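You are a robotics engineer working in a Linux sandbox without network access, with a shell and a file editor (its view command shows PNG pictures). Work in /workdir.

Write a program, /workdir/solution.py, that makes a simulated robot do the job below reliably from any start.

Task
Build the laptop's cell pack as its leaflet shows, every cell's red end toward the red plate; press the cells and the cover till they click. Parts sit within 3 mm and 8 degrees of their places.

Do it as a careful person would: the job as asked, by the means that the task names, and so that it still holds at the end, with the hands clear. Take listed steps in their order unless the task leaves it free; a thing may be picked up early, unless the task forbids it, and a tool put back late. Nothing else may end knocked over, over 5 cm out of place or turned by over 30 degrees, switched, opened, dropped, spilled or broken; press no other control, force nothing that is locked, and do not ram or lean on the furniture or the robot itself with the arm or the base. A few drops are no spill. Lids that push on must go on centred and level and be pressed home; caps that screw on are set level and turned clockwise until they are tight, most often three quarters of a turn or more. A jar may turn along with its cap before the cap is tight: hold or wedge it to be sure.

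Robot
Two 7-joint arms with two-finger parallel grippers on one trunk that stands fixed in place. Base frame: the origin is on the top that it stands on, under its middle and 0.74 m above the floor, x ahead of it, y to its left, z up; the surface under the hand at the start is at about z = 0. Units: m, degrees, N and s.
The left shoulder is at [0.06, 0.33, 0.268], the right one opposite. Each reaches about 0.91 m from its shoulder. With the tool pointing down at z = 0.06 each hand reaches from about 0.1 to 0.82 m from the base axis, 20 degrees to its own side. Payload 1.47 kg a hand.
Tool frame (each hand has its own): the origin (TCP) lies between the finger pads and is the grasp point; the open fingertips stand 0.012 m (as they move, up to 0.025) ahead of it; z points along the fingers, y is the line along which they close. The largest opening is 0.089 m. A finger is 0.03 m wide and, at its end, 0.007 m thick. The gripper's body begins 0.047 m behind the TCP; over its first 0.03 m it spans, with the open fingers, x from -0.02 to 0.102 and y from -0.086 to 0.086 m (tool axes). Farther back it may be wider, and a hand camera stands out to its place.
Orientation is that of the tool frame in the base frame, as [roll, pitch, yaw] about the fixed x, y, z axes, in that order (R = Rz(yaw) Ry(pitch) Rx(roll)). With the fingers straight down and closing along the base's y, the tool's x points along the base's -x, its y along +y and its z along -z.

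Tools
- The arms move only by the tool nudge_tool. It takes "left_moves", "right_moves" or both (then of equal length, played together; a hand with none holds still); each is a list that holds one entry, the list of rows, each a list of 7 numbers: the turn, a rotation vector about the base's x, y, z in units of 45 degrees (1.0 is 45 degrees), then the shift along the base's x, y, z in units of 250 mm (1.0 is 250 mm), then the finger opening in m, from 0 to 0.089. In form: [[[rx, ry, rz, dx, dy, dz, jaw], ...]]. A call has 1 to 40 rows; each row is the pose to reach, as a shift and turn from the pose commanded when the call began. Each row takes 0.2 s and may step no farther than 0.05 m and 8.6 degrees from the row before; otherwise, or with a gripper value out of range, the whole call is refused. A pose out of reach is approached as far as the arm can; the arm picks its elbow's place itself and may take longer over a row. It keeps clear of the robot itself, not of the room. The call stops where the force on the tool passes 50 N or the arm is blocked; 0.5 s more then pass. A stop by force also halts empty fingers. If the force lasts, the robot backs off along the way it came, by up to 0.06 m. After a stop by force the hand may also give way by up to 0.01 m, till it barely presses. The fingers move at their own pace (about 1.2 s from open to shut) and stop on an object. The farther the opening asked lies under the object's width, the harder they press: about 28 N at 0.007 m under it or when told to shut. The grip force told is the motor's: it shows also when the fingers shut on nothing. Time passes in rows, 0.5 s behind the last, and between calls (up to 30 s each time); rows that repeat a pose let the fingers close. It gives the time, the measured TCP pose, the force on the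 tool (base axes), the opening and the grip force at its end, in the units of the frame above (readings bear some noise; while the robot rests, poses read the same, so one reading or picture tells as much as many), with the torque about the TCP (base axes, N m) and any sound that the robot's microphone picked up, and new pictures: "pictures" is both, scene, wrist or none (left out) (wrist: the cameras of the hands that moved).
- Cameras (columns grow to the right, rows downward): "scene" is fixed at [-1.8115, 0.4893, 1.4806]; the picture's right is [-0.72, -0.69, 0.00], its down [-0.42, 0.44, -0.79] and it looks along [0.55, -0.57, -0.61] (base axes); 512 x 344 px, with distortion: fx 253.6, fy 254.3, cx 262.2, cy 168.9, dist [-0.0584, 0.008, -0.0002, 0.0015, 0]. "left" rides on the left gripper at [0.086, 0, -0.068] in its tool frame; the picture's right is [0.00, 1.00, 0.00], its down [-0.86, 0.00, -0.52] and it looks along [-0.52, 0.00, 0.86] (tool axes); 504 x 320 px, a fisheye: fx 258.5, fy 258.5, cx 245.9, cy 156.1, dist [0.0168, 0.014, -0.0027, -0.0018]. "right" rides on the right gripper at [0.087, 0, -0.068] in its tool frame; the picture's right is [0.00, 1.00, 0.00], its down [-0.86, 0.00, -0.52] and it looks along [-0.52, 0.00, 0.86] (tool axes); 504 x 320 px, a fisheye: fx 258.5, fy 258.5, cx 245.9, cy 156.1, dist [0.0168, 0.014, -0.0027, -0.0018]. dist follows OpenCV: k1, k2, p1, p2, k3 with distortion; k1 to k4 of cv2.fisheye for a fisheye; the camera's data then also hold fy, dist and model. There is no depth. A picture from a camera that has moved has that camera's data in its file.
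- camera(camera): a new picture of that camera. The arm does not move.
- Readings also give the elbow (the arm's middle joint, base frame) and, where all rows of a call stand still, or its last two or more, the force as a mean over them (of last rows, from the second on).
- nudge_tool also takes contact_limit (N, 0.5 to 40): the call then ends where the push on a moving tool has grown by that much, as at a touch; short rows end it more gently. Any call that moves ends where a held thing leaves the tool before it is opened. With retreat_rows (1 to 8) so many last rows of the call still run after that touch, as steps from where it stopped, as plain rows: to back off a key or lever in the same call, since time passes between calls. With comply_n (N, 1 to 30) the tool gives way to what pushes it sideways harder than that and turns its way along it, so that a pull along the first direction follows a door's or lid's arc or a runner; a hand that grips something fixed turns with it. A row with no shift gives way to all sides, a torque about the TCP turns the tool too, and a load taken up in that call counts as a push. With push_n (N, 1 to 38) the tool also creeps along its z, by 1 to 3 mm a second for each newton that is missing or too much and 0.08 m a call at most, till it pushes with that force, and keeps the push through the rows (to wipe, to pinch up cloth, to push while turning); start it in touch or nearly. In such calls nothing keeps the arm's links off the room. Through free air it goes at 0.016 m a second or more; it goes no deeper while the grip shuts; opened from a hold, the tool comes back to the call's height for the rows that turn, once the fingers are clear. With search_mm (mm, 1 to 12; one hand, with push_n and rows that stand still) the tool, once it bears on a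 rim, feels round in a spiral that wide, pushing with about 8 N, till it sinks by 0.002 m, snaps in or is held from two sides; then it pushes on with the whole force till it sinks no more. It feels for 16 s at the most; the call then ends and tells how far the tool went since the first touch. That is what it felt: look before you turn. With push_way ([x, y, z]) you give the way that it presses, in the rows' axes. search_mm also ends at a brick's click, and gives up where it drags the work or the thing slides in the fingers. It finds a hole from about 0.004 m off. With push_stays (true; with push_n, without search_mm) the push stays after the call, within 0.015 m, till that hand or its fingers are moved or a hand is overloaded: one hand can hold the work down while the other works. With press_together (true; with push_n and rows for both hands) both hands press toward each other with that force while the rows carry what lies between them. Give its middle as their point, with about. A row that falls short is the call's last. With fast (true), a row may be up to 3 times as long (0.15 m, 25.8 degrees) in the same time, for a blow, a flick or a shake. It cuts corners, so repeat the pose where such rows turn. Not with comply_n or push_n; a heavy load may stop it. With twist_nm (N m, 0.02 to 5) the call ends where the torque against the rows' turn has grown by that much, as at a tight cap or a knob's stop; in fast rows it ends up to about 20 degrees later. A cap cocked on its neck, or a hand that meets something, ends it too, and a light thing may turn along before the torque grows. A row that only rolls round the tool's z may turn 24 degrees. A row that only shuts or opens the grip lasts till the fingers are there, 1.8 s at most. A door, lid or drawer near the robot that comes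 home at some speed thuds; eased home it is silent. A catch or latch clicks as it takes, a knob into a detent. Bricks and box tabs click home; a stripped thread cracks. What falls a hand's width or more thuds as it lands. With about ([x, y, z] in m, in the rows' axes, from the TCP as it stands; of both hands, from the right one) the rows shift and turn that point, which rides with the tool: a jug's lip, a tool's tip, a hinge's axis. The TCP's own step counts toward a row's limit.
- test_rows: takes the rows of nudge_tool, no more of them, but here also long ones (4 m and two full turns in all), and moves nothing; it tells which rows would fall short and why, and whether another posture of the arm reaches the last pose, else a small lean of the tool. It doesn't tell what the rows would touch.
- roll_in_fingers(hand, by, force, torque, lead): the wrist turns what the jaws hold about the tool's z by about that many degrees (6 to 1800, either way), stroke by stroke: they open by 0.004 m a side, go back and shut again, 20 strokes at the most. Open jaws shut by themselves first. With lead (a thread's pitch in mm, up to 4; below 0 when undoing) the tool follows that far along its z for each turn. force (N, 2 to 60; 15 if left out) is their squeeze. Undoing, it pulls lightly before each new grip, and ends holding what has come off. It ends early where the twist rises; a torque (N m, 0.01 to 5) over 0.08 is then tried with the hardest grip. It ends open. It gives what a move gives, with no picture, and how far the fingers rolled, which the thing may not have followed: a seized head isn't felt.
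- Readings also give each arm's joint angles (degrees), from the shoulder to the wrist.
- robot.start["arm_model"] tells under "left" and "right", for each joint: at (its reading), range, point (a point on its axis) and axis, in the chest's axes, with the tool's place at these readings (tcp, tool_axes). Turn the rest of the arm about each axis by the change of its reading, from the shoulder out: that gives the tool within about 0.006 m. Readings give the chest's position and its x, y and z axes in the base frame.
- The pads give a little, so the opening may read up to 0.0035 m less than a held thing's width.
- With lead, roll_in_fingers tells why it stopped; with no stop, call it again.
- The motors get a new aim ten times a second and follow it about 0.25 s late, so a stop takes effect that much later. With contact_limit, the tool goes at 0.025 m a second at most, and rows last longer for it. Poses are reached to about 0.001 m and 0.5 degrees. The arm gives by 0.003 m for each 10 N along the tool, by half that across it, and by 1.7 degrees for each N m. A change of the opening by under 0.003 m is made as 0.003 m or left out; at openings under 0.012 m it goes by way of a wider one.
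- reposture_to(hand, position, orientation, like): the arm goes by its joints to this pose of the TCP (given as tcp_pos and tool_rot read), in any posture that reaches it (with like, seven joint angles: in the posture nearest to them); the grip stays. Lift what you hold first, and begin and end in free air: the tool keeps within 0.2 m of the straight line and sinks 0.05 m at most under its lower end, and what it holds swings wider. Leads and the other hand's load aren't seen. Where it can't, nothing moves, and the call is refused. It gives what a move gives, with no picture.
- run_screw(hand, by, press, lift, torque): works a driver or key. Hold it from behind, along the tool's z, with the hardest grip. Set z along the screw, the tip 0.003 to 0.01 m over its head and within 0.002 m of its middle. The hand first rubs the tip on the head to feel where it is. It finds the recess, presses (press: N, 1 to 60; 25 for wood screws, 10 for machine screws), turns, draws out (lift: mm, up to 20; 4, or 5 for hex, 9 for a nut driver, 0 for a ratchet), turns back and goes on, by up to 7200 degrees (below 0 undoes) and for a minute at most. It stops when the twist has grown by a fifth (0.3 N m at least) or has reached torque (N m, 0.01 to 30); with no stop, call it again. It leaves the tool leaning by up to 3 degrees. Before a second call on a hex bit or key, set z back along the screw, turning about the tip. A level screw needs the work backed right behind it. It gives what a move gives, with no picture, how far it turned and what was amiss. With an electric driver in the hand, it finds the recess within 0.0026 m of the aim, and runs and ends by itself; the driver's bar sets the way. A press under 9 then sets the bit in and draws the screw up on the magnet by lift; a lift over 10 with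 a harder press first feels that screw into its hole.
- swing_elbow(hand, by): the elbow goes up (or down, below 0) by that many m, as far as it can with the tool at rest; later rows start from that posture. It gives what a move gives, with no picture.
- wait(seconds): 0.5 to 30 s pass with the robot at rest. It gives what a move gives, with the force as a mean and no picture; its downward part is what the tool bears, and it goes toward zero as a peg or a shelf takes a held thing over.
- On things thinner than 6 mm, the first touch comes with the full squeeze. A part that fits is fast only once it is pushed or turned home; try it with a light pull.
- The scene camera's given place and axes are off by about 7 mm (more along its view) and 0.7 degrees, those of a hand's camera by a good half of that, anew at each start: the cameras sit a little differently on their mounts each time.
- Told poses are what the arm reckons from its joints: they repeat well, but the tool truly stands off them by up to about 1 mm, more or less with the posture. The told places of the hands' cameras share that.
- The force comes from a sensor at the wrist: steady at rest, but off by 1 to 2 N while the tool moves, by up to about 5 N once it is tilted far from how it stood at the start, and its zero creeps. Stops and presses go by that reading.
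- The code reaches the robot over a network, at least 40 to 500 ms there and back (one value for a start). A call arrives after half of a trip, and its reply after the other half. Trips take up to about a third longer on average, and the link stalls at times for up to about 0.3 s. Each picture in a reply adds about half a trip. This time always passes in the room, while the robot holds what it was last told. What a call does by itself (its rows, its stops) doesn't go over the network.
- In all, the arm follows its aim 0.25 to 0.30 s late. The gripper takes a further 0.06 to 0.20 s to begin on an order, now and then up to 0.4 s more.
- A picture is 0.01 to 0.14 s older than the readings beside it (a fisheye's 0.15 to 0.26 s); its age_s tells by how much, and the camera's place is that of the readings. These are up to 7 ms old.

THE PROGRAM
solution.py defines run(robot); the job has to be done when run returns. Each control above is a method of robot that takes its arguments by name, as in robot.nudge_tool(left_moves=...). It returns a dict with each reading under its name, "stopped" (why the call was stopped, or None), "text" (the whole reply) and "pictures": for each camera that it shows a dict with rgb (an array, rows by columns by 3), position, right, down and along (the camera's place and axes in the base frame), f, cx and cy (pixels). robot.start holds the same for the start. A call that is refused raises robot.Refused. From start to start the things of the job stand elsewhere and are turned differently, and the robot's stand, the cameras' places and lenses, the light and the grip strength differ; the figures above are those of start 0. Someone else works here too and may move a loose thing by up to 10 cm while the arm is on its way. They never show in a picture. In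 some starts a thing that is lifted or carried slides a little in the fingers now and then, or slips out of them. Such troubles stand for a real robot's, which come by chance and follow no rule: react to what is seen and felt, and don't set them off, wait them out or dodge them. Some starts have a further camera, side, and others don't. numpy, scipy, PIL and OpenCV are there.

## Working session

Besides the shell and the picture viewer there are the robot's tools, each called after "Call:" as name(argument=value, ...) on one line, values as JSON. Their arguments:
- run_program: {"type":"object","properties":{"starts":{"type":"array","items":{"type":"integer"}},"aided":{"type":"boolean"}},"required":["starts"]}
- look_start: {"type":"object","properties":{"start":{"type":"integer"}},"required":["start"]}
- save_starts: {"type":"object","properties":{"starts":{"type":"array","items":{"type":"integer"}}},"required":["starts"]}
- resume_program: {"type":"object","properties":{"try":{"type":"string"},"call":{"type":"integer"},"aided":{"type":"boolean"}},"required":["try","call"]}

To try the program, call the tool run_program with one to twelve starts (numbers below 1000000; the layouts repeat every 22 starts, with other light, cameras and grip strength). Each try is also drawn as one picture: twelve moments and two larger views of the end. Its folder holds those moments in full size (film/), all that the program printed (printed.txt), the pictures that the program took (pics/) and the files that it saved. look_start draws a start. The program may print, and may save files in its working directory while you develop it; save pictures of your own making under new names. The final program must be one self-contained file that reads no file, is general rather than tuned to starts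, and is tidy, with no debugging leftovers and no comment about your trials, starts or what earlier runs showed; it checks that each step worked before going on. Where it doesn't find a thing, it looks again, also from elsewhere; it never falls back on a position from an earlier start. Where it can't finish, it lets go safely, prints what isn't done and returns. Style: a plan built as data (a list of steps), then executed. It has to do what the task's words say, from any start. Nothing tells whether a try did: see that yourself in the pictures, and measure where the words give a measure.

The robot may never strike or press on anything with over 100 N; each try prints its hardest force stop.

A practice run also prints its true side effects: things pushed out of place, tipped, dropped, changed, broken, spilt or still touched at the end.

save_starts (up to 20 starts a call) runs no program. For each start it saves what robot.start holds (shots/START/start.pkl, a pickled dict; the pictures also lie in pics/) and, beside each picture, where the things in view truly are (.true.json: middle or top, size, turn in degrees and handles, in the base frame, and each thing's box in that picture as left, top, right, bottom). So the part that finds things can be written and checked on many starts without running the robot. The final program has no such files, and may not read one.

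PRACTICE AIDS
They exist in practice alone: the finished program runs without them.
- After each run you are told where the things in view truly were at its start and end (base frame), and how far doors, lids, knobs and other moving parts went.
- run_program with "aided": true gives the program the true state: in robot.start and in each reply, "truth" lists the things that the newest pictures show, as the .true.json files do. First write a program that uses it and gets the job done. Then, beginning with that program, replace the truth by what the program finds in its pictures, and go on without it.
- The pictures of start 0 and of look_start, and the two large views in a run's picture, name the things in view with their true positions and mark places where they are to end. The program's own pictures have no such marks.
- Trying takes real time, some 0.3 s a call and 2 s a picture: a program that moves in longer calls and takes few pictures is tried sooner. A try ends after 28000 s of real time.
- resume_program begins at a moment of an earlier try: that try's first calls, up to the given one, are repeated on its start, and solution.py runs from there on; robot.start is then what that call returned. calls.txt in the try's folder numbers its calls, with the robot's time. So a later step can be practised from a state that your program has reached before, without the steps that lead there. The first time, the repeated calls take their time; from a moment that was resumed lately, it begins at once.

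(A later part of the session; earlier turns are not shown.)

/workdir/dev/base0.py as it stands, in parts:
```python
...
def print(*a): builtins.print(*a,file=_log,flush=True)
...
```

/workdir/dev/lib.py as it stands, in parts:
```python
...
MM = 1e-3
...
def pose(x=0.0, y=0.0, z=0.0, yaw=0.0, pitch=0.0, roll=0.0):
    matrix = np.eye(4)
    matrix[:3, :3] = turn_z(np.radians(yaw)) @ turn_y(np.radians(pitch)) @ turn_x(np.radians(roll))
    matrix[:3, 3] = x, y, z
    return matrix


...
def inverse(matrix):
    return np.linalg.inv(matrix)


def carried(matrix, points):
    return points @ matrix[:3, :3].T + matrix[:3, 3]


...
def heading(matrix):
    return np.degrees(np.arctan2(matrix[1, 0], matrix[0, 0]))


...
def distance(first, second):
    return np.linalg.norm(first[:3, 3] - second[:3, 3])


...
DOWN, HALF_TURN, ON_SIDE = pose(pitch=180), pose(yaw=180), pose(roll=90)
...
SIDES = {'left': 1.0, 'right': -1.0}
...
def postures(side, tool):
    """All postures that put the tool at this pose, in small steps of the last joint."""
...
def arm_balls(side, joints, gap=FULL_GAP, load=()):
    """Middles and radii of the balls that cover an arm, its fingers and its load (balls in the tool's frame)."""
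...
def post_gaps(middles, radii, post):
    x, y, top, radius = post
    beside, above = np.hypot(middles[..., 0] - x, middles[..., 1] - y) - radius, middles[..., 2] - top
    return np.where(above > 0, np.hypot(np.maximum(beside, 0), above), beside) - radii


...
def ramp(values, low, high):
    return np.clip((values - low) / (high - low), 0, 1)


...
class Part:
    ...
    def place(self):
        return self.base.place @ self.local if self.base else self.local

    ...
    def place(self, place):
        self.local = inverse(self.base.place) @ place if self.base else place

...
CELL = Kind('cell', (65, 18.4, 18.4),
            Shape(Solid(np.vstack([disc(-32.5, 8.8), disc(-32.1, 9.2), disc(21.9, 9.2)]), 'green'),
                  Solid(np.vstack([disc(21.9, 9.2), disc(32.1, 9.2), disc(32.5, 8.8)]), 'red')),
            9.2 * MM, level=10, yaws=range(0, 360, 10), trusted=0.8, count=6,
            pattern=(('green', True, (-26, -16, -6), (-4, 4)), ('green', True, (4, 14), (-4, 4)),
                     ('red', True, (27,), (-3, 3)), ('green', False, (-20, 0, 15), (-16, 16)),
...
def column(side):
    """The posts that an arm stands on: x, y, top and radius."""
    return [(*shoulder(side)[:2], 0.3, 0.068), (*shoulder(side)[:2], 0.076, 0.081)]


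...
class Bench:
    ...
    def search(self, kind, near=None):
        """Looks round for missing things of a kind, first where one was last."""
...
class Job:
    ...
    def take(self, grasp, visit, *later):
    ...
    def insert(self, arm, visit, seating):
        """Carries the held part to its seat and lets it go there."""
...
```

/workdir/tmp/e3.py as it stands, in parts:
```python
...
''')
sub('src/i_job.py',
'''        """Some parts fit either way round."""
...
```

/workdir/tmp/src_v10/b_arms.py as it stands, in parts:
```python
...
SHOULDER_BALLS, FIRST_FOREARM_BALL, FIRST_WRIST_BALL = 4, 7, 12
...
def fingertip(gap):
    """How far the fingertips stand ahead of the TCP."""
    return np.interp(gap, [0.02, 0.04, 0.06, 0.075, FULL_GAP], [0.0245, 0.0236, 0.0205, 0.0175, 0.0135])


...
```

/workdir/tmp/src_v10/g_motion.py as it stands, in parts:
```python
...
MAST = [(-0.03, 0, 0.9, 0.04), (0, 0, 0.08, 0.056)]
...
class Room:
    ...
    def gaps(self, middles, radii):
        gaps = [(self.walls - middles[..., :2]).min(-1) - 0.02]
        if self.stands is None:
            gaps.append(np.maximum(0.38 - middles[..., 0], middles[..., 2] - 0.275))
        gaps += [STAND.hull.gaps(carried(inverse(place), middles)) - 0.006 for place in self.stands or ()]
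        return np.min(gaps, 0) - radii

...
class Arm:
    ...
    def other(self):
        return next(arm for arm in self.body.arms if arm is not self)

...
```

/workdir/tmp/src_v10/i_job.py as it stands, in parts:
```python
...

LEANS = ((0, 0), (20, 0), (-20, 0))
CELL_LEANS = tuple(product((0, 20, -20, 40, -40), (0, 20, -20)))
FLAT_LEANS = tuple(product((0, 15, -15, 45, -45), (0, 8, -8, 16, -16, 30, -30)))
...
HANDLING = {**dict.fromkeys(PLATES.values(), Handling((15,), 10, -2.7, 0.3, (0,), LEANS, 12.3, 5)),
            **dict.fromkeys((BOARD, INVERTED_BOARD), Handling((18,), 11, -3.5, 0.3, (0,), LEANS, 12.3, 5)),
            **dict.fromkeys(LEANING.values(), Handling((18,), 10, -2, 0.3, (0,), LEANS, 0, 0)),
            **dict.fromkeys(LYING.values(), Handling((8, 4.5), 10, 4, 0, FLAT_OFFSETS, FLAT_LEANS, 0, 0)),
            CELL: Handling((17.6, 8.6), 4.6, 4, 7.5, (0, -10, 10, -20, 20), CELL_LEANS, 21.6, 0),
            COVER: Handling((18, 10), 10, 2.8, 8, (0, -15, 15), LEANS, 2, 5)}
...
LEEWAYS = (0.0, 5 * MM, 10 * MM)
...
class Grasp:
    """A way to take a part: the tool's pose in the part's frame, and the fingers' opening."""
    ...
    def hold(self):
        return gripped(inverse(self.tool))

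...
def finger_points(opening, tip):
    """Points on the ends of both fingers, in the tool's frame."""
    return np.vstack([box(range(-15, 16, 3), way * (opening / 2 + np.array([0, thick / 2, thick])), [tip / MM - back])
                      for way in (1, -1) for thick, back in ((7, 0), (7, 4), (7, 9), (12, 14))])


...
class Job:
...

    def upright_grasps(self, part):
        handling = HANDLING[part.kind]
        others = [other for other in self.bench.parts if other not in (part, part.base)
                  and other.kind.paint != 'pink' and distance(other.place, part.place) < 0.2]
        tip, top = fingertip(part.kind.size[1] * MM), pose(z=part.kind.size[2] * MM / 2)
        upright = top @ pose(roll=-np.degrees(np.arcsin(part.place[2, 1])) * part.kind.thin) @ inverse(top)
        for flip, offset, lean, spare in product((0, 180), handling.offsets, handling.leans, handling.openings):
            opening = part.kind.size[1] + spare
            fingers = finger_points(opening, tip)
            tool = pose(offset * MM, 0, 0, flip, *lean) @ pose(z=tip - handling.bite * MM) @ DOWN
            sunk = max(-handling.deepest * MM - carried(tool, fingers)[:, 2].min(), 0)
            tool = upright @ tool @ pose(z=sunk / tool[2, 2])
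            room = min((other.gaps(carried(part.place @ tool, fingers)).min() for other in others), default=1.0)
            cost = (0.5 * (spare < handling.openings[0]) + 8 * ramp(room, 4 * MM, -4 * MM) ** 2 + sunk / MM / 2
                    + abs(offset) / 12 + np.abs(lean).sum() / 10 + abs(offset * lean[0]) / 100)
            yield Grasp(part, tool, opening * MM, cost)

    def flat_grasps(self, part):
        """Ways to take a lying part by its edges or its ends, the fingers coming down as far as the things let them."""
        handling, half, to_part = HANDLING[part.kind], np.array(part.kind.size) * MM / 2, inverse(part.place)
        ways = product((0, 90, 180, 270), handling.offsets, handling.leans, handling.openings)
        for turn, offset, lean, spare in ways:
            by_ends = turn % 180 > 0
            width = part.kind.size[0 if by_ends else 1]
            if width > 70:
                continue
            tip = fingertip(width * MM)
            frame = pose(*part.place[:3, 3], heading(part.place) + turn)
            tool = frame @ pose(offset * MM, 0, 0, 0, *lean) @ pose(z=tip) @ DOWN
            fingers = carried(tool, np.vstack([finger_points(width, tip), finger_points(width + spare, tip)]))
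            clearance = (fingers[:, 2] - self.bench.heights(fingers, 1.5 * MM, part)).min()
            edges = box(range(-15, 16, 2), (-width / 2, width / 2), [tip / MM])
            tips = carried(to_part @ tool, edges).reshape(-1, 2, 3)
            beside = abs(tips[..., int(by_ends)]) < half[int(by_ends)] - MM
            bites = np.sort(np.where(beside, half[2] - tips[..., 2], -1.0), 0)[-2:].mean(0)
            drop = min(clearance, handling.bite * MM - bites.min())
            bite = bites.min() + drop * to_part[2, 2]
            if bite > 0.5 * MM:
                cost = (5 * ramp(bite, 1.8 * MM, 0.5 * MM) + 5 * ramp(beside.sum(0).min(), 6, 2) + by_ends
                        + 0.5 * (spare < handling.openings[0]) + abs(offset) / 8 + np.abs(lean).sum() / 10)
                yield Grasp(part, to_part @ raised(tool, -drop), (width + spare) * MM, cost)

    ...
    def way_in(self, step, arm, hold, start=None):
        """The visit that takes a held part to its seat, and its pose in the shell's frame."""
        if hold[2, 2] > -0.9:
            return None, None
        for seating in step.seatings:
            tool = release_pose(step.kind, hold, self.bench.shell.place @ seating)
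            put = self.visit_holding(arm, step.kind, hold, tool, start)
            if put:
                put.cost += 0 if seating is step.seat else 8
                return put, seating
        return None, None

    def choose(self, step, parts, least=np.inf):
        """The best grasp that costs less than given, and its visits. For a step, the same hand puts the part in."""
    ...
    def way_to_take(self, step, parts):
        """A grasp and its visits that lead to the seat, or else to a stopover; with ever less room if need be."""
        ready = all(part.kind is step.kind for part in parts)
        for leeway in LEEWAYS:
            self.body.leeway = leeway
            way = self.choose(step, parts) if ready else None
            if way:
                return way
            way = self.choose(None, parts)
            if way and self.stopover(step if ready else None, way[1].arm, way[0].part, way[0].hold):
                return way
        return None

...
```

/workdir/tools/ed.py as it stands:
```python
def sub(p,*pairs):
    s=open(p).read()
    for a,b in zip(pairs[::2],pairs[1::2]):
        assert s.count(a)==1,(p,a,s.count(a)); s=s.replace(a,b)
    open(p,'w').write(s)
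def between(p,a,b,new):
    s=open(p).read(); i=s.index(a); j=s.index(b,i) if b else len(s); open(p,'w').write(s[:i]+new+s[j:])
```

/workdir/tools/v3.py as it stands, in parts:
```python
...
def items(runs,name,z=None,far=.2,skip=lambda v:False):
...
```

```bash
cd /workdir && cat src/b_arms.py src/g_motion.py
```

```text
# ---------------------------------------------------------------- the arms' model

SIDES = {'left': 1.0, 'right': -1.0}
UPPER_ARM = np.array([0.0525, 0.0, 0.293])
FOREARM = np.array([-0.0775, 0.0, 0.3425])
HAND = np.array([-0.076, 0.0, 0.2468])
FLANGE = np.diag([-1.0, -1.0, 1.0])
LIMITS = np.radians([[-175, 175], [-116, 118], [-175, 175], [-3, 181], [-175, 175], [-95, 178], [-175, 175]])
FULL_GAP = 0.089

# Balls that cover the right arm, mirrored for the left: link (0 to 4, 5 is the tool), middle, radius.
ARM_BALLS = np.array([
    (0, 0, 0.075, 0, 0.06), (0, 0, 0.075, 0.06, 0.055), (0, 0, 0.035, 0.12, 0.058), (0, 0, 0, 0.17, 0.05),
    (1, 0, 0, 0.22, 0.05), (1, 0.02, -0.005, 0.27, 0.055), (1, 0.0525, 0, 0.3, 0.056),
    (2, 0, -0.075, -0.005, 0.06), (2, -0.045, -0.07, 0.045, 0.058), (2, -0.07, -0.035, 0.1, 0.055),
    (2, -0.0775, 0, 0.15, 0.046), (2, -0.0775, 0, 0.2, 0.044),
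    (3, 0, -0.02, -0.095, 0.048), (3, 0, -0.05, -0.05, 0.04), (3, 0, -0.055, 0, 0.044),
    (4, 0, 0, 0, 0.052), (4, -0.04, 0, 0, 0.05), (4, -0.076, 0, -0.015, 0.046), (4, -0.076, 0, 0.045, 0.044),
    (5, 0, 0, -0.145, 0.042), (5, 0, 0.015, -0.11, 0.038), (5, 0, -0.015, -0.11, 0.038),
    (5, 0, 0.018, -0.075, 0.035), (5, 0, -0.018, -0.075, 0.035),
    (5, 0.088, 0, -0.082, 0.028), (5, 0.058, 0, -0.115, 0.026), (5, -0.04, 0, -0.1, 0.024)])
SHOULDER_BALLS, FIRST_FOREARM_BALL, FIRST_WRIST_BALL = 4, 7, 12


def shoulder(side):
    return np.array([0.06, 0.33 * SIDES[side], 0.268])


def joint_signs(side):
    return np.where(np.arange(7) % 2, 1.0, -SIDES[side])


def fingertip(gap):
    """How far the fingertips stand ahead of the TCP."""
    return np.interp(gap, [0.02, 0.04, 0.06, 0.075, FULL_GAP], [0.0245, 0.0236, 0.0205, 0.0175, 0.0135])


def links(side, joints):
    """Origins and axes of the five outer links and of the tool, for any array of postures."""
    q = np.moveaxis(joints * joint_signs(side), -1, 0)
    axes = [turn_z(q[0]) @ turn_y(q[1])]
    for k in range(2, 7):
        axes.append(axes[-1] @ (turn_y(q[k]) if k % 2 else turn_z(q[k])))
    axes[5] = axes[5] @ FLANGE
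    elbow = shoulder(side) + axes[1] @ UPPER_ARM
    wrist = elbow + axes[2] @ FOREARM
    root = np.broadcast_to(shoulder(side), elbow.shape)
    return np.stack([root, root, elbow, wrist, wrist, wrist + axes[4] @ HAND], -2), np.stack(axes, -3)


def tool_pose(side, joints):
    origins, axes = links(side, joints)
    matrix = np.eye(4)
    matrix[:3, :3], matrix[:3, 3] = axes[5], origins[5]
    return matrix


def jacobian(side, joints):
    """The tool's motion for each joint's; its turns are weighted as at a lever of 0.25 m."""
    origins, axes = links(side, joints)
    upright = np.broadcast_to([0.0, 0.0, 1.0], origins[..., 0, :].shape)
    turns = np.stack([upright] + [axes[..., k, :, 1 + k % 2] for k in range(6)], -2) * joint_signs(side)[:, None]
    levers = origins[..., 5:, :] - origins[..., [0, 0, 1, 2, 3, 4, 5], :]
    return np.swapaxes(np.concatenate([np.cross(turns, levers), 0.25 * turns], -1), -1, -2)


def postures(side, tool):
    """All postures that put the tool at this pose, in small steps of the last joint."""
    q7 = np.radians(np.arange(-174.0, 174.1, 2.0))
    wrist_axes = tool[:3, :3] @ FLANGE @ turn_z(-q7)
    reach = tool[:3, 3] - wrist_axes @ HAND - shoulder(side)
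    upper, fore = np.linalg.norm(UPPER_ARM), np.linalg.norm(FOREARM)
    found = []
    with np.errstate(invalid='ignore', divide='ignore'):
        bend = np.arccos(((reach ** 2).sum(1) - upper ** 2 - fore ** 2) / (2 * upper * fore))
        q4 = np.arctan2(UPPER_ARM[0], UPPER_ARM[2]) - np.arctan2(FOREARM[0], FOREARM[2]) + bend
        in_forearm = turn_y(-q4) @ UPPER_ARM + FOREARM
        in_wrist = np.einsum('nij,ni->nj', wrist_axes, reach)
        spread = np.arccos(in_forearm[:, 2] / np.hypot(in_wrist[:, 0], in_wrist[:, 2]))
        for wrist_way, lean in product((1, -1), (1, -1)):
            q6 = (np.arctan2(-in_wrist[:, 0], in_wrist[:, 2]) + wrist_way * spread + np.pi) % (2 * np.pi) - np.pi
            between = np.einsum('nij,nj->ni', turn_y(q6), in_wrist) / in_forearm[:, :1]
            q5 = np.arctan2(-between[:, 1], between[:, 0])
            axes = wrist_axes @ turn_y(-q6) @ turn_z(-q5) @ turn_y(-q4)
            q1 = np.arctan2(lean * axes[:, 1, 2], lean * axes[:, 0, 2])
            q3 = np.arctan2(lean * axes[:, 2, 1], -lean * axes[:, 2, 0])
            found.append(np.stack([q1, lean * np.arccos(axes[:, 2, 2]), q3, q4, q5, q6, q7], 1))
        joints = np.vstack(found) * joint_signs(side)
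        return joints[limit_margin(joints) > 0]


def limit_margin(joints):
    return np.degrees(np.minimum(joints - LIMITS[:, 0], LIMITS[:, 1] - joints).min(-1))


def follow(side, joints, shift):
    """The postures that these pass through when the tool is shifted in a straight line with the least motion."""
    count = int(np.ceil(np.linalg.norm(shift) / 0.015)) or 1
    step = np.r_[shift, 0, 0, 0] / count
    way = [joints]
    for _ in range(count):
        halfway = way[-1] + 0.5 * np.linalg.pinv(jacobian(side, way[-1])) @ step
        way.append(way[-1] + np.linalg.pinv(jacobian(side, halfway)) @ step)
    return np.stack(way, -2)


def arm_balls(side, joints, gap=FULL_GAP, load=()):
    """Middles and radii of the balls that cover an arm, its fingers and its load (balls in the tool's frame)."""
    tip, knuckle = fingertip(gap), 0.033 + 0.39 * gap
    extra = [ball for way in (1, -1) for ball in ((0, way * knuckle, tip - 0.072, 0.028),
                                                  (0, way * (gap / 2 + 0.008), tip - 0.042, 0.018),
                                                  (0, way * gap / 2, tip - 0.016, 0.016))]
    table = np.vstack([ARM_BALLS, np.insert(np.array(extra + list(load)), 0, 5, axis=1)])
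    link = table[:, 0].astype(int)
    table[link < 5, 2] *= -SIDES[side]
    origins, axes = links(side, joints)
    return origins[..., link, :] + np.einsum('...bij,bj->...bi', axes[..., link, :, :], table[:, 1:4]), table[:, 4]


def ball_gaps(first, first_radii, second, second_radii):
    """For each of the first balls, the gap to the nearest of the second."""
    apart = np.linalg.norm(first[..., :, None, :] - second[..., None, :, :], axis=-1)
    return (apart - second_radii).min(-1) - first_radii


def post_gaps(middles, radii, post):
    x, y, top, radius = post
    beside, above = np.hypot(middles[..., 0] - x, middles[..., 1] - y) - radius, middles[..., 2] - top
    return np.where(above > 0, np.hypot(np.maximum(beside, 0), above), beside) - radii


# ---------------------------------------------------------------- moving the arms

CLUTTER = 0.03
MAST = [(-0.03, 0, 0.9, 0.04), (0, 0, 0.08, 0.056)]
HEAD = (np.array([[0.0, 0.0, 0.85]]), np.array([0.1]))
GIVE = 0.3 * MM
JOINT_WEIGHTS = np.array([1.0, 1.0, 0.8, 0.8, 0.5, 0.5, 0.2])


def column(side):
    """The posts that an arm stands on: x, y, top and radius."""
    return [(*shoulder(side)[:2], 0.3, 0.068), (*shoulder(side)[:2], 0.076, 0.081)]


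def awkwardness(side, joints):
    """A cost for a low elbow, a wrist that is bent backward and a wrung upper arm."""
    return (2 * ramp(links(side, joints)[0][:, 2, 2], 0.5, 0.2) + 2.5 * ramp(joints[:, 5], 0.4, 0)
            + 1.5 * ramp(abs(joints[:, 2]), 1.9, 2.7))


def span(kind, hold):
    """A held part's width between the fingers, in mm."""
    return kind.size[abs(hold[1, :3]).argmax()]


class Room:
    """The walls ahead and to the left, and the stands. Until these are seen, the far half of the table is taken."""

    def __init__(self):
        self.walls = np.array([0.7, 0.5])
        self.stands = None

    def gaps(self, middles, radii):
        gaps = [(self.walls - middles[..., :2]).min(-1) - 0.02]
        if self.stands is None:
            gaps.append(np.maximum(0.38 - middles[..., 0], middles[..., 2] - 0.275))
        gaps += [STAND.hull.gaps(carried(inverse(place), middles)) - 0.006 for place in self.stands or ()]
        return np.min(gaps, 0) - radii

    def find_walls(self, views):
        """The table stands in a corner: the walls are where it ends."""
        points, maps, _ = overhead(views, 0.0, 2.2)
        table = cv2.morphologyEx(np.uint8(maps['table'] > 0.7), cv2.MORPH_OPEN, np.ones((11, 11), np.uint8)) > 0
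        if table.any():
            self.walls = np.maximum(self.walls, np.quantile(points[table][:, :2], 0.998, axis=0) - 0.01)

    def find_stands(self, views):
        """Finds the stands, and notes in the pictures what they hide."""
        found = []
        for view in views:
            del view.covers[1:]
        for _, place in spot(views, STAND, 0.25, 2.0):
            if all(distance(place, other) > 0.39 for other in found) and place[0, 3] > 0.3:
                found.append(place)
        self.stands = max(found, self.stands or [], key=len)
        for view in views:
            view.covers += [(STAND.shape, place) for place in self.stands]


@dataclass
class Visit:
    """A pose of one arm's tool, and the postures on its way straight up from there."""
    arm: 'Arm'
    tool: np.ndarray
    rise: float
    way: np.ndarray
    gap: float
    load: tuple
    cost: float

    @property
    def hover(self):
        return raised(self.tool, self.rise)

    def balls(self):
        middles, radii = arm_balls(self.arm.side, self.way[[0, -1]], self.gap, self.load)
        return middles.reshape(-1, 3), np.tile(radii, 2)


class Body:
    """The robot, with its latest readings."""

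    def __init__(self, robot):
        self.robot, self.reply, self.room = robot, robot.start, Room()
        self.clicks = 0
        self.leeway = 0.0   # how much closer than otherwise the arms may come to things
        self.random = np.random.default_rng(0)
        self.arms = [Arm(self, side) for side in SIDES]

    def call(self, control, **arguments):
        try:
            self.reply = getattr(self.robot, control)(**arguments)
        except self.robot.Refused as refusal:
            raise Trouble(f'{control} was refused: {refusal}') from refusal
        self.clicks += any(sound in str(self.reply.get('heard')) for sound in ('snap', 'click'))
        return self.reply['stopped']


class Arm:
    def __init__(self, body, side):
        self.body, self.side = body, side
        self.mount = CAMERA_MOUNT.copy()
        self.aim, self.jaw = self.tool, FULL_GAP
        self.held, self.hold = None, None
        self.shunned, self.barred = [], []   # postures and tool poses that have failed

    def reading(self, name):
        return np.array(self.body.reply[f'{self.side}_{name}'])

    @property
    def tool(self):
        return pose(*self.reading('tcp_pos'), *self.reading('tool_rot')[::-1])

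    @property
    def joints(self):
        return np.radians(self.reading('joint angles'))

    @property
    def gap(self):
        return float(self.reading('finger_gap'))

    @property
    def other(self):
        return next(arm for arm in self.body.arms if arm is not self)

    @property
    def load(self):
        return self.held.kind.balls(self.hold) if self.held else ()

    def balls(self):
        return arm_balls(self.side, self.joints, self.gap, self.load)

    def grips(self, kind, hold):
        width = span(kind, hold) * MM
        return abs(self.gap - width) < min(3 * MM, 0.6 * width)

    @property
    def holds(self):
        return self.grips(self.held.kind, self.hold)

    def clearances(self, joints, gap, load, other=None, low=False):
        """For each posture, the gaps to the room, the table and the robot. When low, the fingers may come down."""
        middles, radii = arm_balls(self.side, joints, gap, load)
        fore, wrist = np.s_[FIRST_FOREARM_BALL:], np.s_[FIRST_WRIST_BALL:]
        gaps = [self.body.room.gaps(middles, radii), ball_gaps(middles, radii, *HEAD),
                *(post_gaps(middles, radii, post) for post in MAST + column(self.other.side)),
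                (middles[..., 2] - radii - CLUTTER)[..., :len(ARM_BALLS) if low else None],
                *(post_gaps(middles[..., fore, :], radii[fore], post) for post in column(self.side)),
                ball_gaps(middles[..., wrist, :], radii[wrist],
                          middles[..., :FIRST_FOREARM_BALL, :], radii[:FIRST_FOREARM_BALL])]
        if other:
            gaps.append(ball_gaps(middles, radii, *other) - 0.01)
        return np.stack([each.min(-1) for each in gaps], -1) + self.body.leeway

    def visit(self, tool, rise=0.0, gap=FULL_GAP, load=(), start=None):
        """The best way for this arm to come down to a pose from so far above, or None if there is none."""
        if any(in_line(tool, barred) and tool[2, 3] < barred[2, 3] + 0.01 for barred in self.barred):
            return None
        joints = postures(self.side, tool)
        joints = joints[limit_margin(joints) > 4]
        for shunned in self.shunned:
            joints = joints[abs(joints - shunned).max(1) > 0.25]
        if not len(joints):
            return None
        start = self.joints if start is None else start

        def costs(ways):
            room = self.clearances(ways, gap, load, low=True).min((1, 2))
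            margin = limit_margin(ways).min(1)
            agility = np.linalg.svd(jacobian(self.side, ways), compute_uv=False)[..., -1].min(1)
            effort = np.linalg.norm((ways[:, -1] - start) * JOINT_WEIGHTS, axis=1)
            cost = (3 * ramp(room, 0.05, 0) ** 2 + 2 * ramp(margin, 20, 4) ** 2 + 2 * ramp(agility, 0.1, 0.02) ** 2
                    + awkwardness(self.side, ways[:, 0]) + 0.4 * effort)
            return np.where((room > 0) & (margin > 4) & (agility > 0.02), cost, np.inf)

        cost = costs(joints[:, None])
        best = np.argsort(cost)[:np.isfinite(cost).sum()]
        if not len(best):
            return None
        ways = follow(self.side, joints[np.r_[best[:6], best[6::4]]], np.array([0, 0, rise]))
        cost = costs(ways)
        return Visit(self, tool, rise, ways[cost.argmin()], gap, load, cost.min()) if np.isfinite(cost.min()) else None

    def route(self, goal, other):
        """Postures that lead to the goal on straight lines of the joints, clear of everything."""
        start, gap, load = self.joints, self.gap, self.load
        at_ends = self.clearances(np.array([start, goal]), gap, load, other)

        def free(joints):
            from_ends = np.linalg.norm((joints[:, None] - [start, goal]) * JOINT_WEIGHTS, axis=-1)
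            needed = np.minimum((at_ends + 0.03 * from_ends[..., None]).min(1), 0.02) - 0.004
            return (self.clearances(joints, gap, load, other) > needed).all(1) & (limit_margin(joints) > -1)

        random, nodes, tested = self.body.random, np.array([start, goal]), {}
        for spread in (0.0, 0.25, 0.5, 0.9):
            if spread:
                extra = start + random.uniform(0, 1, (300, 1)) * (goal - start)
                extra += random.normal(0, spread, extra.shape) * random.uniform(0.3, 1, (300, 1))
                nodes = np.vstack([nodes, extra[free(extra) & (limit_margin(extra) > 8)][:60]])
            lengths = np.linalg.norm((nodes[:, None] - nodes) * JOINT_WEIGHTS, axis=-1) + 0.1
            for _ in range(500):
                for edge in (edge for edge, passable in tested.items() if not passable):
                    lengths[edge] = lengths[edge[::-1]] = 0
                before = dijkstra(lengths, indices=0, return_predecessors=True)[1]
                if before[1] < 0:
                    break
                path = [1]
                while path[0]:
                    path.insert(0, before[path[0]])
                for edge in zip(path, path[1:]):
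                    if edge not in tested:
                        ends = nodes[list(edge)]
                        tested[edge] = free(np.linspace(*ends, 3 + int(abs(ends[1] - ends[0]).max() / 0.05))).all()
                    if not tested[edge]:
                        break
                else:
                    return list(nodes[path[1:]])
        self.shunned.append(goal)
        raise Trouble(f'the {self.side} arm finds no free way')

    def reposture(self, goal, tool):
        """Tells whether the robot found a way to the posture."""
        try:
            stopped = self.body.call('reposture_to', hand=self.side, position=tool[:3, 3].tolist(),
                                     orientation=Rotation.from_matrix(tool[:3, :3]).as_euler('xyz', True).tolist(),
                                     like=np.degrees(goal).tolist())
        except Trouble:
            return False
        self.settle(tool)
        if stopped:
            raise Trouble(f'the {self.side} arm was stopped on its way: {stopped}')
        return True

    def swing(self, goal, tool=None):
        """Goes to a posture by the joints, in parts that the robot keeps to; tells whether it did."""
        track = links(self.side, np.linspace(self.joints, goal, 13))[0][:, 5]
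        astray = np.linalg.norm(track - np.linspace(track[0], track[-1], 13), axis=1).max()
        stride = np.degrees(abs(goal - self.joints)[:6].max())
        short = stride < 50 and astray < 0.12 and track[:, 2].min() > track[[0, -1], 2].min() - 0.03
        tool = tool_pose(self.side, goal) if tool is None else tool
        if short and self.reposture(goal, tool):
            middles = arm_balls(self.side, np.array([goal, self.joints]))[0]
            return np.linalg.norm(middles[0] - middles[1], axis=1).max() < 0.045
        if stride > 14 or stride > 4 and distance(self.tool, tool) > 0.05:
            return self.swing((self.joints + goal) / 2) and self.swing(goal, tool)
        try:
            self.move(tool, 0.02)
        except Trouble:
            return False
        return True

    def travel(self, goal, tool=None, tries=3):
        for _ in range(tries):
            *stops, _ = self.route(goal, self.other.balls())
            if all(self.swing(stop) for stop in stops) and self.swing(goal, tool):
                return
        self.shunned.append(goal)
        raise Trouble(f'the {self.side} arm does not get to its posture')

    def park(self, clear_of):
        """Gets out of the way of these balls, unless it is already."""
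        def parked(room):
            gaps = ball_gaps(*self.balls(), *clear_of)
            return gaps.min() > 0.005 and gaps[SHOULDER_BALLS:].min() > room and self.tool[2, 3] > 0.2

        if parked(0.06):
            return
        spots = [pose(*shoulder(self.side)[:2], height, SIDES[self.side] * angle) @ pose(reach) @ DOWN
                 for angle, reach, height in product(range(-75, 136, 30), (0.2, 0.32), (0.34, 0.5))]
        joints = np.vstack([postures(self.side, spot)[::5] for spot in spots])
        joints[:, 6] = np.clip(self.joints[6], -2.6, 2.6)
        room = self.clearances(joints, self.gap, self.load, self.other.balls()).min(1)
        gaps = ball_gaps(*arm_balls(self.side, joints, self.gap, self.load), *clear_of)
        cost = (np.linalg.norm((joints - self.joints) * JOINT_WEIGHTS, axis=1) + awkwardness(self.side, joints)
                + 10 * ramp(gaps.min(1), 0.04, 0) + 4 * ramp(gaps[:, FIRST_FOREARM_BALL:].min(1), 0.25, 0.05))
        cost[(limit_margin(joints) < 10) | (room < 0.02) | (gaps.min(1) < 0.01)] = np.inf
        for _ in range(4 if np.isfinite(cost).any() else 0):
            goal = joints[cost.argmin()]
            cost[abs(joints - goal).max(1) < 0.4] += 2
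            with suppress(Trouble):
                self.travel(goal, tries=1)
            if parked(0.01):
                return
        raise Trouble(f'the {self.side} arm cannot make way')

    def go_above(self, visit, *later):
        """Goes to the top of a visit's way, the other arm making way for this visit and the later ones."""
        try:
            self.other.park([np.concatenate(each) for each in zip(*(each.balls() for each in (visit, *later)))])
        except Trouble:
            self.shunned.append(visit.way[0])
            raise
        self.travel(visit.way[-1], visit.hover)

    def settle(self, aim):
        """Keeps track of the pose that the arm is told to hold, which lies near the one that it reads."""
        shift, turn = difference(self.tool, aim)
        self.aim = self.tool
        self.aim[:3, 3] += np.clip(shift, -0.7 * MM, 0.7 * MM)
        self.aim[:3, :3] = Rotation.from_rotvec(np.clip(turn, -0.005, 0.005)).as_matrix() @ self.aim[:3, :3]

    def rows(self, target, stride, rests=0):
        shift, turn = difference(self.aim, target)
        count = int(np.ceil(max(np.linalg.norm(shift) / stride, np.linalg.norm(turn) / 0.14, 0.1)))
        shares = np.r_[np.linspace(0, 1, min(count, 40 - rests) + 1)[1:], np.ones(rests)]
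        rows = [[*(share * np.degrees(turn) / 45), *(share * shift / 0.25), self.jaw] for share in shares]
        return {f'{self.side}_moves': [np.array(rows).tolist()]}

    def move(self, target, stride=0.03, rests=0, **options):
        """Moves through free air on a straight line."""
        stopped = self.body.call('nudge_tool', **self.rows(target, stride, rests), **options)
        self.settle(target)
        if stopped:
            raise Trouble(f'the {self.side} hand was {stopped}')
        self.expect(target)

    def lift(self):
        if self.tool[2, 3] < 0.09:
            self.move(raised(self.aim, 0.1 - self.tool[2, 3]))

    def expect(self, target):
        if distance(self.tool, target) > 3.5 * MM:
            self.barred.append(target)
            raise Trouble(f'the {self.side} hand falls short')

    def feel(self, target, force=3.0, stride=1.5 * MM):
        """Moves on a straight line till something is touched; tells whether that was so."""
        idle = self.reading('force')
        stopped = self.body.call('nudge_tool', **self.rows(target, stride), contact_limit=force)
        self.settle(self.tool if stopped else target)
        touched = bool(stopped) or np.linalg.norm(self.reading('force') - idle) > 0.6 * force
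        if not touched:
            self.expect(target)
        return touched

    def wiggle(self):
        """Slides the held thing round in small circles under a light push, so that it drops over a rim."""
        count = np.arange(1, 25)
        size = np.minimum(0.3 + count / 20, 1) * (count < 24)
        rows = np.zeros((24, 7))
        rows[:, 2] = size * np.sin(1.25 * count) / 45
        rows[:, 3:5] = (size * [np.cos(count * np.pi / 4), np.sin(count * np.pi / 4)]).T * 2.2 * MM / 0.25
        rows[:, 6] = self.jaw
        self.body.call('nudge_tool', **{f'{self.side}_moves': [rows.tolist()]}, push_n=5)
        self.aim = raised(self.tool, -GIVE * self.reading('force')[2])

    def push(self, depth, aside=(0.0, 0.0)):
        """Aims that much lower and aside, against whatever is there; tells whether the arm bore it."""
        target = pose(*aside, -depth) @ self.aim
        stopped = self.body.call('nudge_tool', **self.rows(target, 2 * MM, 2))
        self.aim = self.tool if stopped else target
        return not stopped

    def grip(self, opening):
        self.jaw = float(opening)
        if self.body.call('nudge_tool', **self.rows(self.aim, 1.0)):
            self.settle(self.tool)

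    def view(self, picture):
        covers = [(hand_shape(self.gap), self.tool)] + [(STAND.shape, place) for place in self.body.room.stands or ()]
        load = [(self.held.kind.shape, self.tool @ self.hold)] if self.held else []
        return View(picture, self.tool, self.mount, covers, load)

    def look(self, target=None):
        """A picture of the hand's camera, after a move if there is a target."""
        self.move(self.aim if target is None else target, rests=0 if target is None else 2, pictures='wrist')
        return self.view(self.body.reply['pictures'][self.side])
```

```bash
cd /workdir && for r in 052_start63 052_start66; do awk '/== STEP cell 6/{f=1} /== STEP cover/{f=0} f' runs/$r/log.txt | grep 'TROUBLE in t\|TROUBLE in m\| take\|leeway\|lay_down\|insert' | cut -c1-130 | uniq | tail -22; echo; done; echo; grep -l 'falls short' runs/04[56]*/log.txt runs/05*/log.txt | while read f; do echo $f $(grep -c 'falls short' $f) $(grep -c leeway $f); done; grep -h -B1 leeway runs/04[56]*/log.txt runs/05[01]*/log.txt | grep -v '^  #' | head
```

```text
 take cell (159.6 -314.9 9.2|-76.5) right grasp (29.9 10.6 27.3|-180.0) lean 20 -18 open 36 cost 14.3 5.0 ['1.4']
!! TROUBLE in move : the right hand falls short
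!! TROUBLE in travel : the right arm does not get to its posture
 take cell (159.6 -314.9 9.2|-76.5) right grasp (29.9 10.6 27.3|-0.0) lean -20 18 open 36 cost 14.3 5.3 ['2.2']
!! TROUBLE in move : the right hand falls short
!! TROUBLE in travel : the right arm does not get to its posture
 take cell (159.6 -314.9 9.2|-76.5) right grasp (21.1 11.9 25.1|-180.0) lean 37 -15 open 27 cost 11.7 7.6 []
!! TROUBLE in move : the right hand falls short
!! TROUBLE in travel : the right arm does not get to its posture
 take cell (159.6 -314.9 9.2|-76.5) right grasp (-41.1 11.9 25.1|-0.0) lean 37 15 open 27 cost 21.4 4.8 []
!! TROUBLE in move : the right hand falls short
!! TROUBLE in travel : the right arm does not get to its posture
 take cell (159.6 -314.9 9.2|-76.5) left grasp (-41.1 11.9 25.1|-0.0) lean 37 15 open 27 cost 21.4 6.2 []
!! TROUBLE in take : the cell is not between the fingers
 take cell (158.9 -314.0 9.2|-76.9) left grasp (-41.1 11.9 25.1|-0.0) lean 37 15 open 27 cost 21.4 11.4 []
!! TROUBLE in take : the cell is not between the fingers
 take cell (159.4 -316.4 9.2|-73.9) right grasp (41.1 11.9 25.1|-180.0) lean 37 -15 open 27 cost 21.4 13.0 []
!! TROUBLE in take : the cell is not between the fingers
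 take cell (161.0 -318.9 9.2|-70.8) right grasp (31.1 11.9 25.1|-180.0) lean 37 -15 open 27 cost 16.5 19.5 []
 lay_down
 take cell (445.0 -39.5 9.7|-86.9) right grasp (0.0 0.0 20.5|180.0) lean -0 0 open 36 cost 0.0 0.4 ['0.5']
 insert

 take cell (118.0 -252.2 9.2|2.6) left grasp (9.4 10.0 25.9|-0.0) lean -20 18 open 27 cost 8.4 3.9 ['0.7']
!! TROUBLE in move : the left hand falls short
 take cell (119.4 -262.8 9.2|2.4) left grasp (19.4 10.0 25.9|-180.0) lean 20 -18 open 27 cost 11.2 4.0 ['0.7']
!! TROUBLE in move : the left hand falls short
 take cell (119.2 -262.8 9.2|2.5) right grasp (19.4 10.0 25.9|-180.0) lean 20 -18 open 27 cost 11.2 5.7 ['1.0']
!! TROUBLE in move : the right hand falls short
 take cell (119.1 -262.9 9.2|2.6) right grasp (19.4 10.0 25.9|-0.0) lean -20 18 open 27 cost 11.2 5.9 ['1.4']
!! TROUBLE in move : the right hand falls short
 take cell (118.5 -263.2 9.2|2.3) left grasp (29.4 10.0 25.9|-0.0) lean -20 18 open 27 cost 14.0 9.5 ['0.5']
!! TROUBLE in move : the left hand was stopped in row 2 (left hand): the held thing left the tool; the commanded pose is now the m
 take cell (120.8 -255.4 9.2|-28.2) left grasp (29.4 10.0 25.9|-0.0) lean -20 18 open 27 cost 14.0 3.4 ['0.5']
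!! TROUBLE in move : the left hand falls short
!! TROUBLE in travel : the left arm does not get to its posture
 take cell (120.8 -255.4 9.2|-28.2) left grasp (29.4 10.0 25.9|-180.0) lean 20 -18 open 27 cost 14.0 4.0 ['0.6']
!! TROUBLE in move : the left hand falls short
!! TROUBLE in travel : the left arm does not get to its posture
 take cell (120.8 -255.4 9.2|-28.2) right grasp (29.4 10.0 25.9|-180.0) lean 20 -18 open 27 cost 14.0 6.0 ['1.0']
 insert


runs/045_start19/log.txt 6 0
runs/046_start41/log.txt 4 0
runs/046_start44/log.txt 1 0
runs/050_start46/log.txt 1 0
runs/050_start49/log.txt 1 0
runs/050_start53/log.txt 1 0
runs/052_start58/log.txt 1 0
runs/052_start63/log.txt 16 0
runs/052_start66/log.txt 10 0
```

```bash
cd /workdir && cat > tmp/v4.py <<'E'
import sys,re; sys.path.insert(0,'/workdir/tools')
from vis import *
for f in sorted(glob.glob('/workdir/runs/04[3-9]*/log.txt')+glob.glob('/workdir/runs/05*/log.txt')):
    L=open(f).read().split('\n'); take=None
    for i,l in enumerate(L):
        m=re.match(r' take (\w+) \((\S+) (\S+) (\S+)\|(\S+)\) (\w+) grasp \((\S+) (\S+) (\S+)\|(\S+)\) lean (\S+) (\S+) open (\d+) cost (\S+) (\S+)',l)
        if m: take=m
        if l.startswith(' insert') or l.startswith(' press') or l.startswith(' lay'): take=None
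        if 'falls short' in l:
            p=re.search(r'nud (.) d\[(.*?)\] r(\S+).*-> \[(.*?)\] g(\S+)',L[i-1])
            if not p: continue
            if not take or float(p[3])>2: print(f[14:25],'other',L[i-1][:110]); continue
            pos=np.array(p[4].split(),float)*MM; gap=float(p[5])*MM
            cell=pose(float(take[2])*MM,float(take[3])*MM,0,float(take[5]))
            lx,ly=np.radians([float(take[11]),float(take[12])]); z=np.array([0,0,-1.])
            best=None
            for flip,a,b in product((0,180),(0,20,-20,40,-40),(0,20,-20)):
                t=pose(0,0,0,flip,a,b)@DOWN
                e=abs(t[2,0]-lx)+abs(t[2,1]-ly)+abs((heading(t)-float(take[10])+180)%360-180)/100
                if best is None or e<best[0]: best=e,t
            tool=cell@best[1]; tool[:3,3]=pos; side=take[6]
            j=postures(side,tool)[0]; mid,rad=arm_balls(side,j,gap)
            g=np.min([post_gaps(mid[19:],rad[19:],c) for s in SIDES for c in column(s)],0)
            print(f[14:25],take[1],side,'pos',pos*1e3,'gap %.0f'%(gap*1e3),'clear %.1f'%(g.min()*1e3),'ball',g.argmin()+19,'cost',take[14],take[15])
E
python3 tmp/v4.py | grep -v other; python3 tmp/v4.py | grep -c other
```

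```text
045_start19 cell right pos [ 170.5 -301.2  103.3] gap 27 clear 11.9 ball 27 cost 8.4 4.5
045_start19 cell right pos [ 171.7 -301.5  102.1] gap 27 clear 12.8 ball 30 cost 8.4 4.7
045_start19 cell left pos [ 174.4 -299.6  107. ] gap 89 clear 6.3 ball 29 cost 8.4 5.2
045_start19 cell left pos [ 174.3 -299.6  107. ] gap 89 clear 6.2 ball 29 cost 8.4 5.2
046_start41 cell right pos [ 169.7 -299.9  104. ] gap 27 clear 11.7 ball 27 cost 8.4 4.5
046_start41 cell right pos [ 171.2 -301.9  102.5] gap 27 clear 12.1 ball 30 cost 8.4 4.7
046_start41 cell left pos [ 171.7 -301.9  103.3] gap 27 clear 12.6 ball 27 cost 8.4 4.9
046_start41 cell left pos [ 172.6 -302.   102.5] gap 27 clear 13.6 ball 30 cost 8.4 4.7
046_start44 cell left pos [ 128.1 -243.    99.1] gap 27 clear 10.7 ball 29 cost 8.4 3.9
052_start58 cell right pos [196.5 197.2  50.2] gap 36 clear 61.9 ball 26 cost 0.0 0.5
052_start63 cell right pos [ 173.4 -303.2  101.8] gap 27 clear 13.1 ball 27 cost 8.4 4.3
052_start63 cell right pos [ 173.  -302.4  101.5] gap 27 clear 13.1 ball 30 cost 8.4 4.6
052_start63 cell left pos [ 173.  -300.5  100.3] gap 27 clear 14.0 ball 27 cost 8.4 4.7
052_start63 cell left pos [ 171.3 -301.4  102.7] gap 27 clear 12.4 ball 30 cost 8.4 4.8
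052_start63 cell right pos [ 164.3 -269.   106.3] gap 89 clear 3.9 ball 29 cost 21.4 4.8
052_start66 cell left pos [ 127.1 -243.1  100.5] gap 27 clear 11.3 ball 29 cost 8.4 3.9
052_start66 cell left pos [ 138.5 -251.7  101.7] gap 27 clear 10.1 ball 24 cost 11.2 4.0
052_start66 cell right pos [ 137.8 -251.9  101.6] gap 27 clear 9.6 ball 24 cost 11.2 5.7
052_start66 cell right pos [ 138.  -252.   101.7] gap 27 clear 13.5 ball 29 cost 11.2 5.9
33
```

```bash
cd /workdir && cat runs/04[56]*/log.txt runs/05*/log.txt | grep '^ take' | python3 -c "
import sys,re,collections
H=collections.defaultdict(list)
for l in sys.stdin:
    m=re.search(r'take (\w+).*cost (\S+) (\S+) \[(.*)\]',l)
    if m[4]: H[m[1]].append(round(float(m[2])+float(m[3])+float(m[4].strip(chr(39)))))
for k,v in H.items(): print(k,sorted(collections.Counter(v).items()))
"
python3 - <<'E'
import sys; sys.path.insert(0,'tools')
from ed import *
between('src/i_job.py',"    def upright_grasps","    def flat_grasps",'''    def upright_grasps(self, part):
        """Ways to take a part by its sides. A cell may also be taken by its ends, which needs less room beside it."""
        handling = HANDLING[part.kind]
        others = [other for other in self.bench.parts if other not in (part, part.base)
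                  and other.kind.paint != 'pink' and distance(other.place, part.place) < 0.2]
        top = pose(z=part.kind.size[2] * MM / 2)
        upright = top @ pose(roll=-np.degrees(np.arcsin(part.place[2, 1])) * part.kind.thin) @ inverse(top)
        for turn, offset, lean, spare in product(QUARTERS, handling.offsets, handling.leans, handling.openings):
            by_ends = turn % 180 > 0
            if by_ends and (part.kind is not CELL or lean[1] or abs(offset) > 10):
                continue
            width = part.kind.size[0 if by_ends else 1]
            tip = fingertip(width * MM)
            fingers = finger_points(width + spare, tip)
            tool = pose(yaw=turn) @ pose(offset * MM, 0, 0, 0, *lean) @ pose(z=tip - handling.bite * MM) @ DOWN
            sunk = max(-handling.deepest * MM - carried(tool, fingers)[:, 2].min(), 0)
            tool = upright @ tool @ pose(z=sunk / tool[2, 2])
            room = min((other.gaps(carried(part.place @ tool, fingers)).min() for other in others), default=1.0)
            cost = (0.5 * (spare < handling.openings[0]) + 8 * ramp(room, 4 * MM, -4 * MM) ** 2 + sunk / MM / 2
                    + abs(offset) / 12 + np.abs(lean).sum() / 10 + abs(offset * lean[0]) / 100 + by_ends)
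            yield Grasp(part, tool, (width + spare) * MM, cost)

''')
sub('src/i_job.py',"product((0, 90, 180, 270), handling.offsets","product(QUARTERS, handling.offsets",
"LEANS = ((0, 0), (20, 0), (-20, 0))\n","QUARTERS = (0, 90, 180, 270)\nLEANS = ((0, 0), (20, 0), (-20, 0))\n",
"        if hold[2, 2] > -0.9:\n","        if hold[2, 2] > -0.9 or abs(hold[1, 0]) > 0.5:\n",
'''        for leeway in LEEWAYS:
            self.body.leeway = leeway
            way = self.choose(step, parts) if ready else None
            if way:
                return way
            way = self.choose(None, parts)
''','''        for self.body.leeway, dearest in product(LEEWAYS, (12, np.inf)):
            way = self.choose(step, parts, dearest) if ready else None
            if way:
                return way
            way = self.choose(None, parts, dearest)
''')
sub('src/i_job.py',"        for self.body.leeway, dearest in product(LEEWAYS, (12, np.inf)):\n","        for leeway, dearest in product(LEEWAYS, (12, np.inf)):\n            self.body.leeway = leeway\n")
sub('src/b_arms.py',"SHOULDER_BALLS, FIRST_FOREARM_BALL, FIRST_WRIST_BALL = 4, 7, 12","SHOULDER_BALLS, FIRST_FOREARM_BALL, FIRST_WRIST_BALL, FIRST_HAND_BALL = 4, 7, 12, 19")
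sub('src/g_motion.py',"        gaps = [self.body.room.gaps(middles, radii), ball","        padded = radii + HAND_BERTH * (np.arange(len(radii)) >= FIRST_HAND_BALL)\n        gaps = [self.body.room.gaps(middles, radii), ball",
"*(post_gaps(middles, radii, post) for post in MAST + column(self.other.side)),","*(post_gaps(middles, padded, post) for post in MAST + column(self.other.side)),",
"post_gaps(middles[..., fore, :], radii[fore], post)","post_gaps(middles[..., fore, :], padded[fore], post)",
"CLUTTER = 0.03\n","CLUTTER = 0.03\nHAND_BERTH = 0.013   # the robot does not let a hand come nearer to its posts\n")
E
grep -n "range(0, 360, 90)\|(0, 90, 180, 270)\|(0, 180, 90, 270)" src/*.py; head -40 tools/feas.py
```

```text
red [(0, 2), (1, 26), (2, 5), (3, 3), (4, 2)]
black [(1, 24), (2, 10), (3, 3), (4, 2)]
white [(0, 13), (1, 44), (2, 9), (4, 13), (5, 2)]
guard [(1, 31), (2, 2), (3, 7), (4, 4), (5, 2), (6, 3)]
cell [(1, 83), (2, 52), (3, 36), (4, 19), (5, 14), (6, 9), (7, 11), (8, 4), (9, 3), (10, 3), (11, 4), (13, 5), (14, 7), (15, 6), (16, 2), (17, 3), (18, 7), (19, 1), (21, 2), (22, 1), (24, 4)]
cover [(1, 23), (2, 4), (3, 2), (4, 7), (6, 1), (7, 1)]
src/h_bench.py:323:            view = self.look_at(near, 0.24, (0, 90, 180, 270))
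src/h_bench.py:361:                      for yaw in (0, 90, 180, 270)]
src/i_job.py:16:QUARTERS = (0, 90, 180, 270)
src/i_job.py:207:        for angle, length in product(range(0, 360, 90), (0.02, 0.045, 0.075, 0.11, 0.15)):
src/i_job.py:220:        for aside, yaw in product((0, 0.35, -0.35, 0.6, -0.6), range(0, 360, 90)):
src/i_job.py:282:            for point, turn in product(points, (0, 180, 90, 270)):
import sys; sys.path.insert(0,'/workdir/tools')
from vis import *
import lib
class Fake:
    class Refused(Exception): pass
    def __init__(s,S): s.start=pickle.load(open(f'/workdir/shots/{S}/start.pkl','rb'))
def world(S):
    T=pickle.load(open(f'/workdir/tmp/truth{S}.pkl','rb')); T=T['things'] if isinstance(T,dict) else T
    job=Job(Fake(S)); b=job.bench; room=job.body.room; room.stands=[]; room.walls=np.array([.77,.58])
    for t in T:
        n=t['name']
        if 'centre' not in t: continue
        m=tpose(t)
        if 'shell' in n: b.parts.append(Part(SHELL,levelled(m,0)))
        elif 'cover' in n: b.parts.append(Part(COVER,m))
        elif 'lithium' in n: b.parts.append(Part(CELL,m))
        elif 'guard' in n: b.parts.append(Part(BOARD,m))
        elif 'contact' in n: b.parts.append(Part(PLATES[n.split()[0]],m@pose(yaw=90)))
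        elif 'leaflet' in n or 'chart' in n: room.stands.append(levelled(m,0)@pose(y=-.0965))
    room.walls[1]=max(.58,max(p.place[1,3] for p in b.parts)+.15)
    return job,T
if __name__=='__main__':
  for S in map(int,sys.argv[1:]) if sys.argv[1:] else range(22):
    job,T=world(S); b=job.bench; out=[]; t0=time.time()
    if not b.shell: print(S,'no shell'); continue
    for step in PLAN:
        parts=b.loose(step.kind)
        if not parts: out.append('-'); continue
        way=job.choose(step,parts); tag=''
        if not way: way=job.choose(None,parts); tag='*'
        if not way: out.append('NONE'); continue
        c=sum(w.cost for w in way)
        g=way[0]; lean=np.degrees(g.tool[2,:2])
        out.append('%s%s%.1f%s'%(tag,way[1].arm.side[0],c,'' if abs(lean).max()<1 else '<%.0f,%.0f>'%tuple(lean)))
        b.seat(g.part,step.seat)
    print(S,ps(b.shell.place),'cover %.0f'%((heading(b.every(COVER)[0].place)*0)) if 0 else '',' '.join(out),'%.0fs'%(time.time()-t0),flush=True)
```

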